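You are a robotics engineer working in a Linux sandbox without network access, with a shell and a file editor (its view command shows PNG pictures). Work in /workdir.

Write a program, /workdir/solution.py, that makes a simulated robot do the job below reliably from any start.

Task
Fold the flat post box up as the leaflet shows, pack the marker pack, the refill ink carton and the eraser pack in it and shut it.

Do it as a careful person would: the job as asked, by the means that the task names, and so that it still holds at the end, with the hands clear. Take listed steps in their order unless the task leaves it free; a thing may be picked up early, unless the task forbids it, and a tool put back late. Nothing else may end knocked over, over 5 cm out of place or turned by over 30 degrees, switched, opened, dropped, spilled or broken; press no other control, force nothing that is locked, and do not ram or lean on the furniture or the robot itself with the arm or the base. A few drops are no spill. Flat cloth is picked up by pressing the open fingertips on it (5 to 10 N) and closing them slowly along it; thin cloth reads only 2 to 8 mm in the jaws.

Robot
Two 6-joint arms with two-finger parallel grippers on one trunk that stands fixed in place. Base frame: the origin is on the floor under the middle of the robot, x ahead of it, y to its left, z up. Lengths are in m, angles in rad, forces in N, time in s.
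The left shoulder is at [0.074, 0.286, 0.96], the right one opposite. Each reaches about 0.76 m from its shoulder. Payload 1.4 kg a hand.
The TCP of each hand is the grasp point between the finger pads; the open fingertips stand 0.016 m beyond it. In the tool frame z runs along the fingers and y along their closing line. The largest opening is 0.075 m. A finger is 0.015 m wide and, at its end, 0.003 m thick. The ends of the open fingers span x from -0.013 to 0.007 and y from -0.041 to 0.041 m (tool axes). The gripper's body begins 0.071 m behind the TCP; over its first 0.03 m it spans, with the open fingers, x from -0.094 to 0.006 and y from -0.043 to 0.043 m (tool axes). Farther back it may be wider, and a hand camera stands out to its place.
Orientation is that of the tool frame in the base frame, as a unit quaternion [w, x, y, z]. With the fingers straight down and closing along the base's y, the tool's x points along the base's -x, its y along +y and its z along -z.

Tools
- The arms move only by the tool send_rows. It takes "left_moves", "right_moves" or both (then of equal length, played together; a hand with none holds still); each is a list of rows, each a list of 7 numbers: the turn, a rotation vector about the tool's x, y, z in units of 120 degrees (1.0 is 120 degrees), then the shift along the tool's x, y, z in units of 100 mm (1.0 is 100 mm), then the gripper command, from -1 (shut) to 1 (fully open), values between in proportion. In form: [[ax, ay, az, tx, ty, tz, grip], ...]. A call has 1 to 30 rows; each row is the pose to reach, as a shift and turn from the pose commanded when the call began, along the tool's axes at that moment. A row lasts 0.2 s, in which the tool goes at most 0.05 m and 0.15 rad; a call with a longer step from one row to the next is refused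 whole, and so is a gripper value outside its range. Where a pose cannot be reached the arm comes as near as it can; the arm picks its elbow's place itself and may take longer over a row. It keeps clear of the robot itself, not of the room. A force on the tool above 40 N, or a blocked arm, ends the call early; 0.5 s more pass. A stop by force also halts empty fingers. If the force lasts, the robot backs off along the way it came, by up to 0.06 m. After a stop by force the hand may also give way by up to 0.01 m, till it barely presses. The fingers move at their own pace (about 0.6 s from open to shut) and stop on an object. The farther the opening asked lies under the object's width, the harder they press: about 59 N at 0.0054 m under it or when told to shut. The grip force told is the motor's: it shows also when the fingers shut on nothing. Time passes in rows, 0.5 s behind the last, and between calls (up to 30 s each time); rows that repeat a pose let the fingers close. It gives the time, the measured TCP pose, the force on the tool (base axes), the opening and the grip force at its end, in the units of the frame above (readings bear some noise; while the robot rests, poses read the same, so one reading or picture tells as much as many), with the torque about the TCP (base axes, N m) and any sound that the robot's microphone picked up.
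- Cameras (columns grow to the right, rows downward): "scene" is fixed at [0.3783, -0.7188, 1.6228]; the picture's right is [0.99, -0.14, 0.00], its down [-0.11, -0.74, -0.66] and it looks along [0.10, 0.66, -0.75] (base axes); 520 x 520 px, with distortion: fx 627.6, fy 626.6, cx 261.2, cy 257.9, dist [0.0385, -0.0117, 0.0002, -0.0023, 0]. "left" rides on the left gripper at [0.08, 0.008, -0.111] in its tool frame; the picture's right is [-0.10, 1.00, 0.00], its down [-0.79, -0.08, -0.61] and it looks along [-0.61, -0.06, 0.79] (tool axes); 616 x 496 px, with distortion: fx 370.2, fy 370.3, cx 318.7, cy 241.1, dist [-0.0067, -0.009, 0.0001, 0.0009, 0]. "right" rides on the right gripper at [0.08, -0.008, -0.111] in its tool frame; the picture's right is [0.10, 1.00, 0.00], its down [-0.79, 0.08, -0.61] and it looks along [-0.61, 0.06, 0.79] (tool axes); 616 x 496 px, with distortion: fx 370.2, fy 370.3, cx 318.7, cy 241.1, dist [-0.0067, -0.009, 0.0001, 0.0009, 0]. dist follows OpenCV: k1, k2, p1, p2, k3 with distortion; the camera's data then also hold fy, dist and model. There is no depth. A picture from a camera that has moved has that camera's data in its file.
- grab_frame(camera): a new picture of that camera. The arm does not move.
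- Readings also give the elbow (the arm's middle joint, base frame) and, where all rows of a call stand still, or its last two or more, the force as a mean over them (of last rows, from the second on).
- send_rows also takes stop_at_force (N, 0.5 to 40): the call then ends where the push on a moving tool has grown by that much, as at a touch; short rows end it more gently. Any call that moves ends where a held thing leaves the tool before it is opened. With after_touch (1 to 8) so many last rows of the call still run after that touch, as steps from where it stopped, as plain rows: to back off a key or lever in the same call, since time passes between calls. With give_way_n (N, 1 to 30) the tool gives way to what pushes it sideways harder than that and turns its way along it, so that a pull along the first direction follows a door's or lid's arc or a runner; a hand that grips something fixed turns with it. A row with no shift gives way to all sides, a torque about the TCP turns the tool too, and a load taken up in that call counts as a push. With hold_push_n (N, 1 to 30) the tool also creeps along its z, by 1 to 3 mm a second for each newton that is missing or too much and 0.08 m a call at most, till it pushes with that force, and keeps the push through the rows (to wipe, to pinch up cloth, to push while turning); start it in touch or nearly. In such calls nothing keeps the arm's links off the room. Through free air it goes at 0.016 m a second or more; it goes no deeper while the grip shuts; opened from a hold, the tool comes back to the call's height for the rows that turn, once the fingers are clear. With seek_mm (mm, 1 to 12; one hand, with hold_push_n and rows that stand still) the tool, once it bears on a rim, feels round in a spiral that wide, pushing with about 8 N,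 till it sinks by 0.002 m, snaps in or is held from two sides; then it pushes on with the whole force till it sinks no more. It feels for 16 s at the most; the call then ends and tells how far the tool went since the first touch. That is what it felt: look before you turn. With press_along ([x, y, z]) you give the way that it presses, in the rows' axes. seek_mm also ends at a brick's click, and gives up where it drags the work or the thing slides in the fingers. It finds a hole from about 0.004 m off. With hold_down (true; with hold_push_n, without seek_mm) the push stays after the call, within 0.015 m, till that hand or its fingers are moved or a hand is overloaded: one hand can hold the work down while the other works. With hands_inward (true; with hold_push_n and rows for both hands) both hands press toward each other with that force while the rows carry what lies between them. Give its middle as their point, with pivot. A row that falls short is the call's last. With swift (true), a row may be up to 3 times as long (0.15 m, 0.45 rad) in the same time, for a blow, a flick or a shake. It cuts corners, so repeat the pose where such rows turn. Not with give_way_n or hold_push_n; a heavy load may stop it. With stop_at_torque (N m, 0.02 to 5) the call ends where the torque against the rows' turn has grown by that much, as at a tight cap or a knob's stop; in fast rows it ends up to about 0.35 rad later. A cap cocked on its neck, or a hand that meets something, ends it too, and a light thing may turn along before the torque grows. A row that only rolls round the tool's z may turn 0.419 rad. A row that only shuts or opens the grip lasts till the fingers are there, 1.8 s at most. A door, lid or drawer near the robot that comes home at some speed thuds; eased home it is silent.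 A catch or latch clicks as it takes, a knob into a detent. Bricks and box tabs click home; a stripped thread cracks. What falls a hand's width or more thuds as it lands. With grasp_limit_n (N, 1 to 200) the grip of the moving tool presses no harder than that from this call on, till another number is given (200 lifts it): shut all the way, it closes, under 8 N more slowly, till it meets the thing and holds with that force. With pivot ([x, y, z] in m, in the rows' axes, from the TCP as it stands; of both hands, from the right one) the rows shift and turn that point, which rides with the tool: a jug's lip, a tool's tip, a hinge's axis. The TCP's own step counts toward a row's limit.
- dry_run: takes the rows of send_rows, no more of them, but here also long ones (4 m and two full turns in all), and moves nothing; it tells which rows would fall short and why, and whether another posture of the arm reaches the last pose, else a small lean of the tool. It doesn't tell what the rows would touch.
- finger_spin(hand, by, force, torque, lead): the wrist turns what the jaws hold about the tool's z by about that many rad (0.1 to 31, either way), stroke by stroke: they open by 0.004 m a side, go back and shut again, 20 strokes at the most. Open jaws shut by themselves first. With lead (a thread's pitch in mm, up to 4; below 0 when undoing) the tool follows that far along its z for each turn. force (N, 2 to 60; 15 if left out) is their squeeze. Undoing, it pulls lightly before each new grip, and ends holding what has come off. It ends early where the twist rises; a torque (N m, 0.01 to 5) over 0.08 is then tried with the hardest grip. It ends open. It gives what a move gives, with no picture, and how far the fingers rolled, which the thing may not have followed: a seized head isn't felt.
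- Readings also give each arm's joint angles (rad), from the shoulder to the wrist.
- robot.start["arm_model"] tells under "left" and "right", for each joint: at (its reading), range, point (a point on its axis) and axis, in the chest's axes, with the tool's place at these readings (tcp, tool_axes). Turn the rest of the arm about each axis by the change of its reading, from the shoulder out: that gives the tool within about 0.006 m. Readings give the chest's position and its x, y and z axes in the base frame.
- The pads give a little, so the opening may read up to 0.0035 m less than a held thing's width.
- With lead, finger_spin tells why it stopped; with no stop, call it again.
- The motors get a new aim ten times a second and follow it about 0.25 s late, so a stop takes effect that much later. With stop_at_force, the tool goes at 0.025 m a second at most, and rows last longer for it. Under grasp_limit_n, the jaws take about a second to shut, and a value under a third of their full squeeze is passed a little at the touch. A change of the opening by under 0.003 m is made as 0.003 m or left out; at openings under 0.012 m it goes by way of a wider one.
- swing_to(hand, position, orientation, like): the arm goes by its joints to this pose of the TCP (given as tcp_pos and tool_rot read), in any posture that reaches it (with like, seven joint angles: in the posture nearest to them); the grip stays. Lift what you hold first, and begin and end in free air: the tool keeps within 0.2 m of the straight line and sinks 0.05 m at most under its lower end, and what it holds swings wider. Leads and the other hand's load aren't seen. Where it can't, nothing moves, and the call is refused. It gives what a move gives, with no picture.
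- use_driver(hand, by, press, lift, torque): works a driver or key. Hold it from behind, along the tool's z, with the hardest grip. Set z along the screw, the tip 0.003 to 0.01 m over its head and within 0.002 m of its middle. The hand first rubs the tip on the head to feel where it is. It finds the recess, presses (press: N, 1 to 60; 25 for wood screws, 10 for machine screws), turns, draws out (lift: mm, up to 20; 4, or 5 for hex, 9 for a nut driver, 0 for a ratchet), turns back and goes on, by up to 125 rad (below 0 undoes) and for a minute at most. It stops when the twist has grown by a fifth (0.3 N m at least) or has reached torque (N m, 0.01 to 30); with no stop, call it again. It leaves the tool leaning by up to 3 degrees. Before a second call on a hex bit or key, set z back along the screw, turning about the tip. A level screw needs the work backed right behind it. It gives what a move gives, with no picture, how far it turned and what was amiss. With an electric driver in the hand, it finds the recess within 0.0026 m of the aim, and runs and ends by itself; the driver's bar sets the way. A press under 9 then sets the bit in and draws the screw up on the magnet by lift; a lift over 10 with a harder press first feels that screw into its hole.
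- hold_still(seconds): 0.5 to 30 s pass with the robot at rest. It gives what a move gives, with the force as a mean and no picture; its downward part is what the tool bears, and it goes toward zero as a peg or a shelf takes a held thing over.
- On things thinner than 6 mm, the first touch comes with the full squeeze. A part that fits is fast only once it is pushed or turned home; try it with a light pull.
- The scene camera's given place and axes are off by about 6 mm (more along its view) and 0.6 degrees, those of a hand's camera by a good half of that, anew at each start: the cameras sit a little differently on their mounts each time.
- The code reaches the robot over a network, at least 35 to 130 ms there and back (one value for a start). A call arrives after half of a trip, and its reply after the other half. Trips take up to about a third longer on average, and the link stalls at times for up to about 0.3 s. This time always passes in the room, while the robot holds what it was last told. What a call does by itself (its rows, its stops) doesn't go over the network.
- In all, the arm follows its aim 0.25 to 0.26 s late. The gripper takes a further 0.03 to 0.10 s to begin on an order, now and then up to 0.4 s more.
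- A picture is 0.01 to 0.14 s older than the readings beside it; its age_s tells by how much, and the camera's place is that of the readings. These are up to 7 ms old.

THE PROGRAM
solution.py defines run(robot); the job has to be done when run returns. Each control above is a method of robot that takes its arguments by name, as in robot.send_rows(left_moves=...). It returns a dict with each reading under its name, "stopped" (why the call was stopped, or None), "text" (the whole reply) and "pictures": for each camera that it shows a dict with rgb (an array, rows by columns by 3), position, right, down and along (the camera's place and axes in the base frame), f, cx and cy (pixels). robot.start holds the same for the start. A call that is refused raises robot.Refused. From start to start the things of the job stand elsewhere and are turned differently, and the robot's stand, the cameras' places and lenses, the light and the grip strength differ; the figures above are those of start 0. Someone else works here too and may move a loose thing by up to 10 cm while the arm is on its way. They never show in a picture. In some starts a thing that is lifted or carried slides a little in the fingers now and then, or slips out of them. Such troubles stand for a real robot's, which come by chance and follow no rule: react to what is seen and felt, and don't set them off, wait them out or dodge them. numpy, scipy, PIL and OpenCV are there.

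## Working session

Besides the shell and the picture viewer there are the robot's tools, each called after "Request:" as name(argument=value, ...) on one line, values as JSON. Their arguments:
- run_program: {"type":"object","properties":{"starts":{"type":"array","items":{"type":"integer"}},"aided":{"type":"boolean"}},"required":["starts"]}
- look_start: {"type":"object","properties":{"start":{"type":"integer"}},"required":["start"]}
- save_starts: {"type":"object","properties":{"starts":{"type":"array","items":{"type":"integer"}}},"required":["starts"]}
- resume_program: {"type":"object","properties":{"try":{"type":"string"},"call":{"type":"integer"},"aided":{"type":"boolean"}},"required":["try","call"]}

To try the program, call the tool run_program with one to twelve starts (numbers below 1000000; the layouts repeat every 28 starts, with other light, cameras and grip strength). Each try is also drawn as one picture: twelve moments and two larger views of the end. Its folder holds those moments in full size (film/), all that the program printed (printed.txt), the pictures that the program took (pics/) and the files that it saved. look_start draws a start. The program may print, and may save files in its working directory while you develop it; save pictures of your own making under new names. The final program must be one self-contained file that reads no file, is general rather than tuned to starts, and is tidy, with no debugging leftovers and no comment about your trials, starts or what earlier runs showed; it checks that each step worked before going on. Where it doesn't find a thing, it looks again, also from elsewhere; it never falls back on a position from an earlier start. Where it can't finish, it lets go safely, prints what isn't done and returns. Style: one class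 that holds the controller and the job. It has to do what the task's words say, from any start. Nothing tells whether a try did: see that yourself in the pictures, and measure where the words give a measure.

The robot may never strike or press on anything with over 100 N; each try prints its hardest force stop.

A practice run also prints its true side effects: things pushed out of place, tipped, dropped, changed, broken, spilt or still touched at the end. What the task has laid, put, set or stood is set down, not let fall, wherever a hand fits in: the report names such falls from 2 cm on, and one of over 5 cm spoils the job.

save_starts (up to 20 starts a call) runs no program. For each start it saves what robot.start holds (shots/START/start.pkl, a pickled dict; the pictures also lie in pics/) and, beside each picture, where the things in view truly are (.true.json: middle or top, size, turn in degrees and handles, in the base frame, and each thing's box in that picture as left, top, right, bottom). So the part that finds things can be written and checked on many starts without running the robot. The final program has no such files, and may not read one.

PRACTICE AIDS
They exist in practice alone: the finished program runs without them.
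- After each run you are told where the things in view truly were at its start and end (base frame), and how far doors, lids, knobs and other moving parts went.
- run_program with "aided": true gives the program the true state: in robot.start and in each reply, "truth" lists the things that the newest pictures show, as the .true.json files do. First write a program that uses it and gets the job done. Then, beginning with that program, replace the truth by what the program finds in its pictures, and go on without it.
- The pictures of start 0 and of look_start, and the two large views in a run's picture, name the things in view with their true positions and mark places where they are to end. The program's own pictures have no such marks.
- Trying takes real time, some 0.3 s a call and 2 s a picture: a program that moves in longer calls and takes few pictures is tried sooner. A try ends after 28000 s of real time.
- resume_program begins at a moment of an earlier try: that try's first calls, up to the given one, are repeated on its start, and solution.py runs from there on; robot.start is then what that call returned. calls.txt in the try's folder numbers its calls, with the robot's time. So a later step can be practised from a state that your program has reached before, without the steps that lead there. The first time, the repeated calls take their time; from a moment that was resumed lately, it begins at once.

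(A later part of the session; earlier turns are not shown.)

```bash
cd /workdir; wc -l src/*.py; cat src/a_geometry.py src/a_hunt.py
```

```text
   353 src/a_geometry.py
    59 src/a_hunt.py
   342 src/a_paths.py
   272 src/b_control.py
   338 src/c_vision.py
   241 src/c_zplan.py
   262 src/d_fold.py
   113 src/e_pack.py
  1980 total
"""Folds a flat post box, packs three goods in it and shuts it.

Lengths are in mm, hinge angles in degrees, joint angles in rad and forces in N. The box frame
has its origin on the table under the middle of the base: u runs toward the lid, v to the left.
"""
import re
from collections import namedtuple
from contextlib import suppress
from itertools import permutations, product, starmap
from operator import itemgetter

import cv2
import numpy as np
from scipy.ndimage import binary_fill_holes, binary_opening, distance_transform_edt
from scipy.optimize import least_squares
from scipy.spatial.transform import Rotation

U, V, UP = np.eye(3)
TABLE = 740.0


# ---------------------------------------------------------------- rigid motions

def unit(v):
    return v / np.linalg.norm(v, axis=-1, keepdims=True)


def dot(a, b):
    return (a * b).sum(-1)


def rot(axis, degrees=1.0):
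    return cv2.Rodrigues(np.asarray(axis, float) * np.radians(degrees))[0]


def turn_of(R):
    """Rotation vector in degrees."""
    return np.degrees(Rotation.from_matrix(R[:3, :3]).as_rotvec())


def pose(R=np.eye(3), p=(0, 0, 0)):
    T = np.eye(4)
    T[:3, :3], T[:3, 3] = R, p
    return T


def inv(T):
    return pose(T[:3, :3].T, -T[:3, :3].T @ T[:3, 3])


def apply(T, points):
    return np.asarray(points, float) @ T[:3, :3].T + T[:3, 3]


def about(point, axis, degrees):
    """Turns round a line; degrees may be an array."""
    angle, X = np.radians(degrees)[..., None, None], np.zeros((4, 4))
    X[:3, :3] = [[0, -axis[2], axis[1]], [axis[2], 0, -axis[0]], [-axis[1], axis[0], 0]]
    X[:3, 3] = -X[:3, :3] @ point
    return np.eye(4) + np.sin(angle) * X + (1 - np.cos(angle)) * (X @ X)


def blend(A, B, share):
    return pose(A[:3, :3] @ rot(turn_of(inv(A) @ B), share), A[:3, 3] + (B - A)[:3, 3] * share)


def on_table(x, y, heading):
    T = about(UP, UP, heading)
    T[..., 0, 3], T[..., 1, 3], T[..., 2, 3] = x, y, TABLE
    return T


def wrap(degrees):
    return (degrees + 180) % 360 - 180


# ---------------------------------------------------------------- the arms

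SIDE = {"left": 1, "right": -1}
OTHER = {"left": "right", "right": "left"}
LOWEST = np.array([-2.58, -1.536, 0.035, -1.536, 0.035, -2.059])
HIGHEST = np.array([3.02, 2.059, 3.054, 1.536, 3.107, 2.059])
PARKED = np.array([-0.85, 0.15, 1.65, 1.2, 1.57, 0.0])
STIFFNESS = np.array([75, 75, 75, 36, 15, 11]) * 1000.0  # N mm / rad
DEAD_BAND = np.array([4.4, 16, 8.5, 10, 10.5, 7.5]) / 1000  # friction, as joint lag
DROOP = np.array([0, 2.5, 1, 0, 0, 0]) / 1000
OPEN = 75.0
TIP = 16.0  # the fingertips lie this far beyond the TCP
TOE, HEEL = 7.0, -6.0  # ends of the flat fingertip along the tool's x
FINGER = np.array([(-31, 0, -19), (HEEL, 0, TIP), (TOE, 0, TIP), (TOE, 2.7, TIP), (TOE, 7.5, -11),
                   (TOE, 21.7, -45)])  # outline as the hand's own camera sees it
FINGER_BALLS = np.array([(0, 0, 2, 14), (-15, 0, -24, 24), (-55, 0, -48, 26), (-8, 0, -52, 24),
                         (-84, 0, -52, 18)], float)
BODY_BALLS = np.array([(-20, 0, -82, 40), (-68, 0, -82, 40), (-44, 0, -122, 33), (-44, 0, -166, 40),
                       (85, 0, -120, 22), (35, 0, -115, 14)], float)
LINK_RADII = np.array([43, 45, 42, 42, 48, 55, 50, 45], float)
PLATFORM = np.array([(-20, 0, 878), (150, 400, 25)], float)  # middle and half size


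def solve(hand, T, offsets=0.0):
    """Joint angles for tool poses, their distance from the limits, and points along the links."""
    s, x, z = SIDE[hand], T[..., :3, 0], T[..., :3, 2]
    base, upper, fore = np.array([60, 300 * s, 960.0]), 264.0, 252.24
    wrist = T[..., :3, 3] - 166.3 * z - 44 * x
    out = unit((wrist - base) * [1, 1, 0])

    def ray(angle):
        return out * np.sin(angle)[..., None] + UP * np.cos(angle)[..., None]

    pitch = np.arctan2(-z[..., 2], dot(z, out))
    far = dot(wrist - base, out) - 20 - 74 * np.cos(pitch)
    high = wrist[..., 2] - base[2] + 74 * np.sin(pitch)
    span = np.hypot(far, high)
    lift = np.arctan2(far, high) - np.arccos(
        np.clip((upper ** 2 + span ** 2 - fore ** 2) / (2 * upper * span), -1, 1))
    bend = np.arccos(np.clip((span ** 2 - upper ** 2 - fore ** 2) / (2 * upper * fore), -1, 1))
    slope = lift + bend + 0.24017 - np.pi / 2
    q = np.stack([-s * np.arctan2(out[..., 1], out[..., 0]), lift, bend + 0.24017, pitch - slope,
                  np.pi / 2 + s * np.arcsin(np.clip(dot(z, np.cross(UP, out)), -1, 1)),
                  -s * np.arctan2(dot(np.cross(x, ray(pitch)), z), -dot(x, ray(pitch)))], -1)
    margin = np.minimum(np.minimum(q - offsets - LOWEST, HIGHEST - q + offsets).min(-1),
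                        (upper + fore - 6 - span) / 180)
    elbow, joint = base + 20 * out + upper * ray(lift), wrist - 74 * ray(pitch + np.pi / 2)
    forearm = [joint + (elbow + 60 * ray(slope) - joint) * f for f in (0, 0.25, 0.5, 0.75)]
    links = [wrist + 60 * ray(pitch), *forearm, *(elbow - share * upper * ray(lift) for share in (0, 0.25, 0.5))]
    return q, margin, np.stack(links, -2)


def forward(hand, q):
    """Tool poses and Jacobians at these joint angles."""
    s, T, lines = SIDE[hand], np.eye(4), []
    places = [(60, 960), (80, 960), (80, 1224), (325, 1284), (399, 1284), (434.3, 1284)]
    angles = np.moveaxis(np.degrees(q) - [0, 0, 90, 0, 90, 0], -1, 0)
    for (x, z), axis, angle in zip(places, (-s * UP, V, V, V, s * UP, -s * U), angles):
        T = T @ about((x, 300 * s, z), axis, angle)
        lines.append([T @ (x, 300 * s, z, 1), T @ (*axis, 0)])
    points, axes = np.moveaxis(lines, 0, -2)[..., :3]
    T = T @ pose(rot(V, 90), (565.3, 300 * s, 1240))
    return T, np.swapaxes(np.concatenate([np.cross(axes, T[..., None, :3, 3] - points), axes], -1), -1, -2)


def led(hand, T, force, offsets):
    """The poses that have to be commanded for the fingertips to exert these forces."""
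    q = solve(hand, T)[0] - offsets
    return forward(hand, q + (force[..., None] * forward(hand, q)[1][..., :3, :]).sum(-2) / STIFFNESS)[0]


def arm_balls(hand, T, opening, offsets=0.0):
    """Joint margin and balls (x, y, z, radius) that cover the fingers, the hand and the arm."""
    _, margin, links = solve(hand, T, offsets)
    local = np.vstack([FINGER_BALLS, FINGER_BALLS, BODY_BALLS])
    jaw = np.repeat([0.5, -0.5, 0], [len(FINGER_BALLS), len(FINGER_BALLS), len(BODY_BALLS)])
    middles = local[:, :3] @ np.swapaxes(T[..., :3, :3], -1, -2) + T[..., None, :3, 3]
    middles = middles + np.multiply.outer(opening, jaw)[..., None] * T[..., None, :3, 1]
    middles = np.concatenate([middles, links], -2)
    radii = np.broadcast_to(np.r_[local[:, 3], LINK_RADII], middles.shape[:-1])
    return margin, np.concatenate([middles, radii[..., None]], -1)


def gap(a, b):
    """Smallest distance between two sets of balls."""
    p, q = a[..., :3], b[..., :3]
    squares = dot(p, p)[..., :, None] + dot(q, q)[..., None, :] - 2 * p @ np.swapaxes(q, -1, -2)
    return (np.sqrt(np.abs(squares)) - a[..., :, None, 3] - b[..., None, :, 3]).min((-1, -2), initial=1000)


def from_base(hand, points):
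    """The level way from an arm's base to points."""
    return points[..., :2] - (60, 300 * SIDE[hand])


def bearing(way):
    return np.degrees(np.arctan2(way[1], way[0]))


def off_body(balls):
    """How far the balls are outside the margin that the robot keeps round its platform."""
    distances = np.linalg.norm(np.maximum(np.abs(balls[..., :3] - PLATFORM[0]) - PLATFORM[1], 0), axis=-1)
    return (distances - balls[..., 3]).min(-1) - 34


def stance(heading=0.0, pitch=0.0, lean=0.0):
    """Tool axes: fingers down and closing across the heading, then pointing ahead by pitch and
    to the left by lean."""
    return rot(UP, heading) @ rot(U, lean) @ rot(V, 180 - pitch)


def aim(R, point, opening, force=(0, 0, 0), at=None, lead=0.0):
    """A waypoint: the middle between the fingertips (or a spot that much nearer to their toes) is
    at the point and exerts the force, there or at another point."""
    T = pose(R, point - R @ [lead, 0, TIP])
    return T, np.r_[opening, force, np.cross((point if at is None else at) - T[:3, 3], force)]


def lowest(R):
    """Where the fingertip is lowest, between heel and toe."""
    return np.clip(-60 * R[2, 0], HEEL / 2, TOE)


def shifted(waypoint, shift=(0, 0, 0), opening=None):
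    """The same waypoint moved along, without its force."""
    T, effort = waypoint
    return pose(p=shift) @ T, np.r_[effort[0] if opening is None else opening, np.zeros(6)]


# ---------------------------------------------------------------- the box

CARD = 2.8


def cut_blank():
    """Name -> parent, point on the hinge, hinge axis and flat outline of each panel."""
    def mirror(points):
        return [(u, -v) for u, v in points[::-1]]

    def strip(parent, u, axis, *half):
        return parent, np.array([u, 0, CARD / 2]), axis, [*half, *mirror(half)]

    panels = {"base": strip(None, 0, V, (61.6, 91.5), (-61.6, 91.5)),
              "front": strip("base", -61.6, V, (-61.6, 92.8), (-109.6, 92.8)),
              "top": strip("front", -109.6, V, (-109.6, 89.2), (-116.5, 89.2)),
              "inner": strip("top", -116.5, V, (-116.5, 89.2), (-163.7, 86.3)),
              "back": strip("base", 61.6, -V, (109.6, 92), (61.6, 92)),
              "lid": strip("back", 109.6, -V, (222.8, 87.5), (109.6, 87.5)),
              "flap": strip("lid", 222.8, -V, (262.8, 71), (222.8, 82.5))}
    side = [(58.2, 91.5), (58.2, 139.8), (-58.3, 139.8), (-58.3, 91.5)]
    front_ear = [(-58.3, 94.6), (-58.3, 138.3), (-99.5, 138.3), (-119.3, 127.5), (-119.3, 94.6)]
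    back_ear = [(113.5, 94.6), (113.5, 127.5), (94.5, 138.3), (58.2, 138.3), (58.2, 94.6)]
    wing = [(215.7, 87.5), (201, 127.6), (158, 127.6), (135, 114), (122, 103), (117.3, 95.5),
            (115.3, 87.5)]
    for which, s in SIDE.items():
        for name, parent, u, v, axis, outline in (
                ("side", "base", 0, 91.5, s * U, side),
                ("front ear", which + " side", -58.3, 91.5, V, front_ear),
                ("back ear", which + " side", 58.2, 91.5, -V, back_ear),
                ("wing", "lid", 175, 86.8, s * U, wing)):
            panels[f"{which} {name}"] = (parent, np.array([u, v * s, CARD / 2]), axis,
                                         outline if s > 0 else mirror(outline))
    return panels


PANELS = cut_blank()
NAMES = list(PANELS)
HINGES = NAMES[1:]
WINGS = [which + " wing" for which in SIDE]
LOCKED = ["front", *(f"{which} {part}" for which in SIDE for part in ("side", "front ear"))]  # square once the tabs are home


def carries(hinge, panel):
    return panel is not None and (panel == hinge or carries(hinge, PANELS[panel][0]))


CARRIED = np.array([[carries(hinge, panel) for hinge in HINGES] for panel in NAMES])


def sample_edges():
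    """Rows of panel number, u, v, outward direction and 'is a cut' along all edges of the blank."""
    def ring(points):
        return list(zip(points, points[1:] + points[:1]))

    edges = []
    for name, (_, _, _, outline) in PANELS.items():
        creases = [PANELS[h][1:3] for h in HINGES if name in (h, PANELS[h][0])]
        for a, b in ring(outline):
            cut = not any(max(abs(np.cross([*end, 0] - point, axis)[2]) for end in (a, b)) < 1
                          for point, axis in creases)
            if name == "inner" and cut and a[0] == b[0]:
                edges += [(name, (a[0] - tab, v), (a[0] - tab, w), True) for v, w, tab in (
                    (86, 68, 0), (65, 35, 2.7), (32, -32, 0), (-35, -65, 2.7), (-68, -86, 0))]
            else:
                edges.append((name, a, b, cut))
    for v, w in ((32, 68.7), (-68.7, -32)):
        slot = [(-58.3, v), (-58.3, w), (-53.3, w), (-53.3, v)]
        edges += [("base", a, b, True) for a, b in ring(slot)]
    rows = []
    for name, a, b, cut in edges:
        way = np.subtract(b, a)
        count = max(1, int(np.linalg.norm(way) / 4))
        rows += [(NAMES.index(name), *(a + way * f), unit(way)[1], -unit(way)[0], cut)
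                 for f in (np.arange(count) + 0.5) / count]
    return np.array(rows)


EDGES = sample_edges()


def panel_poses(angles):
    """Poses of all panels in the box frame."""
    poses = {"base": np.eye(4)}
    for name, angle in zip(HINGES, angles):
        parent, point, axis, _ = PANELS[name]
        poses[name] = poses[parent] @ about(point, axis, angle)
    return np.array(list(poses.values()))


def visible_cuts(poses, eye):
    """Points on the cut edges that the eye sees, the edges' directions, the outward directions
    and the panel numbers. Once the lid's outside shows, the creases on top of the box count too."""
    eyes, tops = np.array([apply(inv(T), eye) for T in poses]), [NAMES.index("lid"), NAMES.index("top")]
    rows = EDGES[(EDGES[:, 5] > 0) | np.isin(EDGES[:, 0], tops) & (eyes[tops[0], 2] < 0)]
    panel = rows[:, 0].astype(int)
    face = np.where(eyes[panel, 2] > CARD / 2, CARD, 0)
    points = np.einsum("nij,nj->ni", poses[panel, :3], np.c_[rows[:, 1:3], face, np.ones(len(rows))])
    outward = np.einsum("nij,nj->ni", poses[panel, :3, :2], rows[:, 3:5])
    seen = np.ones(len(rows), bool)
    for i, name in enumerate(NAMES):
        local, corners = apply(inv(poses[i]), points), np.array(PANELS[name][3], float)
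        normals = unit(np.roll(corners, -1, 0) - corners)[:, ::-1] * [1, -1]
        for z in (0, CARD):
            share = (z - local[:, 2]) / (eyes[i, 2] - local[:, 2] + 1e-9)
            hit = local[:, :2] + share[:, None] * (eyes[i, :2] - local[:, :2])
            inside = (hit @ normals.T - dot(corners, normals)).max(1) < 0.5
            seen &= ~(inside & (share > 0.004) & (share < 1) & (panel != i))
    along = np.cross(poses[panel, :3, 2], outward)
    return points[seen], along[seen], outward[seen], panel[seen]


# ---------------------------------------------------------------- pictures

def told_pose(picture):
    a, _, b = np.linalg.svd(np.column_stack([picture[k] for k in ("right", "down", "along")]))
    return pose(a @ b, np.array(picture["position"]) * 1000)


def project(picture, camera, points):
    """Pixels of points; far outside the picture for points that the camera can't see."""
    local = apply(inv(camera), points)
    depth = np.maximum(local[..., 2], 1)
    x, y = local[..., 0] / depth + 100 * (depth < 20), local[..., 1] / depth
    k1, k2, p1, p2, _ = picture["dist"]
    r2 = np.minimum(x * x + y * y, 2)
    gain = 1 + k1 * r2 + k2 * r2 * r2 + 2 * np.clip(p1 * y + p2 * x, -0.1, 0.1)
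    return np.stack([(x * gain + p2 * r2) * picture["f"] + picture["cx"],
                     (y * gain + p1 * r2) * picture["fy"] + picture["cy"]], -1)


def sample(image, pixels):
    """Values of an image at a grid of pixels; zero outside."""
    return cv2.remap(image, np.clip(pixels, -9, 9999).astype("f4"), None, cv2.INTER_LINEAR)


def edge_normals(picture, camera, points, along):
    pixels = project(picture, camera, points)
    return pixels, unit(project(picture, camera, points + along) - pixels + 1e-9)[:, ::-1] * [1, -1]


def edge_strength(inside, outside):
    """How much two sets of features (see BoxPacker.features) look like the rim of a card face."""
    step = np.linalg.norm(inside[..., :3] - outside[..., :3], axis=-1)
    weight = np.minimum(inside[..., 4], outside[..., 4])
    return step * weight * (1 - 0.5 * outside[..., 3] * (outside[..., 0] > inside[..., 0]))




# ---------------------------------------------------------------- the table seen from above

MAP_CORNER, MAP_SIZE, CELL = np.array([0, -680]), (240, 370), 4.0
MAP = np.dstack([*(np.indices(MAP_SIZE).T * CELL + MAP_CORNER).T, np.full(MAP_SIZE, TABLE)])
TRAY = (260, 200, 9)
GOODS = {"marker pack": (142, 42, 18), "refill ink carton": (72, 26, 22), "eraser pack": (66, 34, 17)}
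CORNERS = np.array(list(product((-0.5, 0.5), (-0.5, 0.5), (0, 1))))
FACES = [(0, 1, 3, 2), (4, 6, 7, 5), (0, 4, 5, 1), (2, 3, 7, 6), (0, 2, 6, 4), (1, 5, 7, 3)]
HUES = dict(zip(GOODS, ((228, 16), (356, 14), (138, 28))))


def rectangle(length, width, *_):
    return np.array([(1, 1), (-1, 1), (-1, -1), (1, -1)]) * (length, width) / 2


def stamp(outlines, place, corner=MAP_CORNER, size=MAP_SIZE):
    """The cells that these outlines cover at that place."""
    cells = np.zeros(size, "u1")
    for outline in outlines:
        points = apply(on_table(*place), np.pad(outline, ((0, 0), (0, 1))))[:, :2]
        cv2.fillPoly(cells, [np.rint((points - corner)[:, ::-1] / CELL * 16).astype("i4")], 1, shift=4)
    return cells


def best_place(evidence, outlines, headings):
    """Where a flat shape stands out most from what is round it."""
    found = []
    for heading in headings:
        shape = stamp(outlines, (0, 0, heading), -80 * CELL, (161, 161))
        ring = cv2.dilate(shape, np.ones((9, 9), "u1")) - shape
        score = cv2.filter2D(evidence.astype("f4"), -1, shape / shape.sum() - ring / ring.sum(), borderType=cv2.BORDER_CONSTANT)
        found.append((score.max(), *MAP[np.unravel_index(score.argmax(), MAP_SIZE)][:2], heading))
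    return np.array(max(found)[1:])


def distance_from(cells):
    return distance_transform_edt(~cells) * CELL if cells.any() else np.full(MAP_SIZE, 500.0)


def painted(rgb, name):
    """The pixels that have the colour of one of the goods."""
    hue, purity, value = cv2.split(cv2.cvtColor(rgb.astype("f4"), cv2.COLOR_RGB2HSV))
    middle, reach = HUES[name]
    return (np.abs(wrap(hue - middle)) < reach) & (purity * value > 12 + np.minimum(0.35 * value, 30))


def coverage(evidence, corners):
    """The sum of the evidence within the silhouettes of cuboids, and their areas (Green's theorem)."""
    starts = corners[:, FACES]
    sides = np.roll(starts, -1, 2) - starts
    pixels = starts[..., None, :] + sides[..., None, :] * (np.arange(0.5, 20) / 20)[:, None]
    inside = np.minimum(pixels - (0.5, 0), (evidence.shape[1] - 1, np.inf)).reshape(len(corners), -1, 2)
    sums = sample(np.cumsum(evidence, 1, "f4"), inside).reshape(pixels.shape[:-1])
    total, area = ((values.mean(-1) * sides[..., 1]).sum(-1) for values in (sums, pixels[..., 0]))
    return (total * (area > 0)).sum(1), np.maximum(area, 0).sum(1)
```

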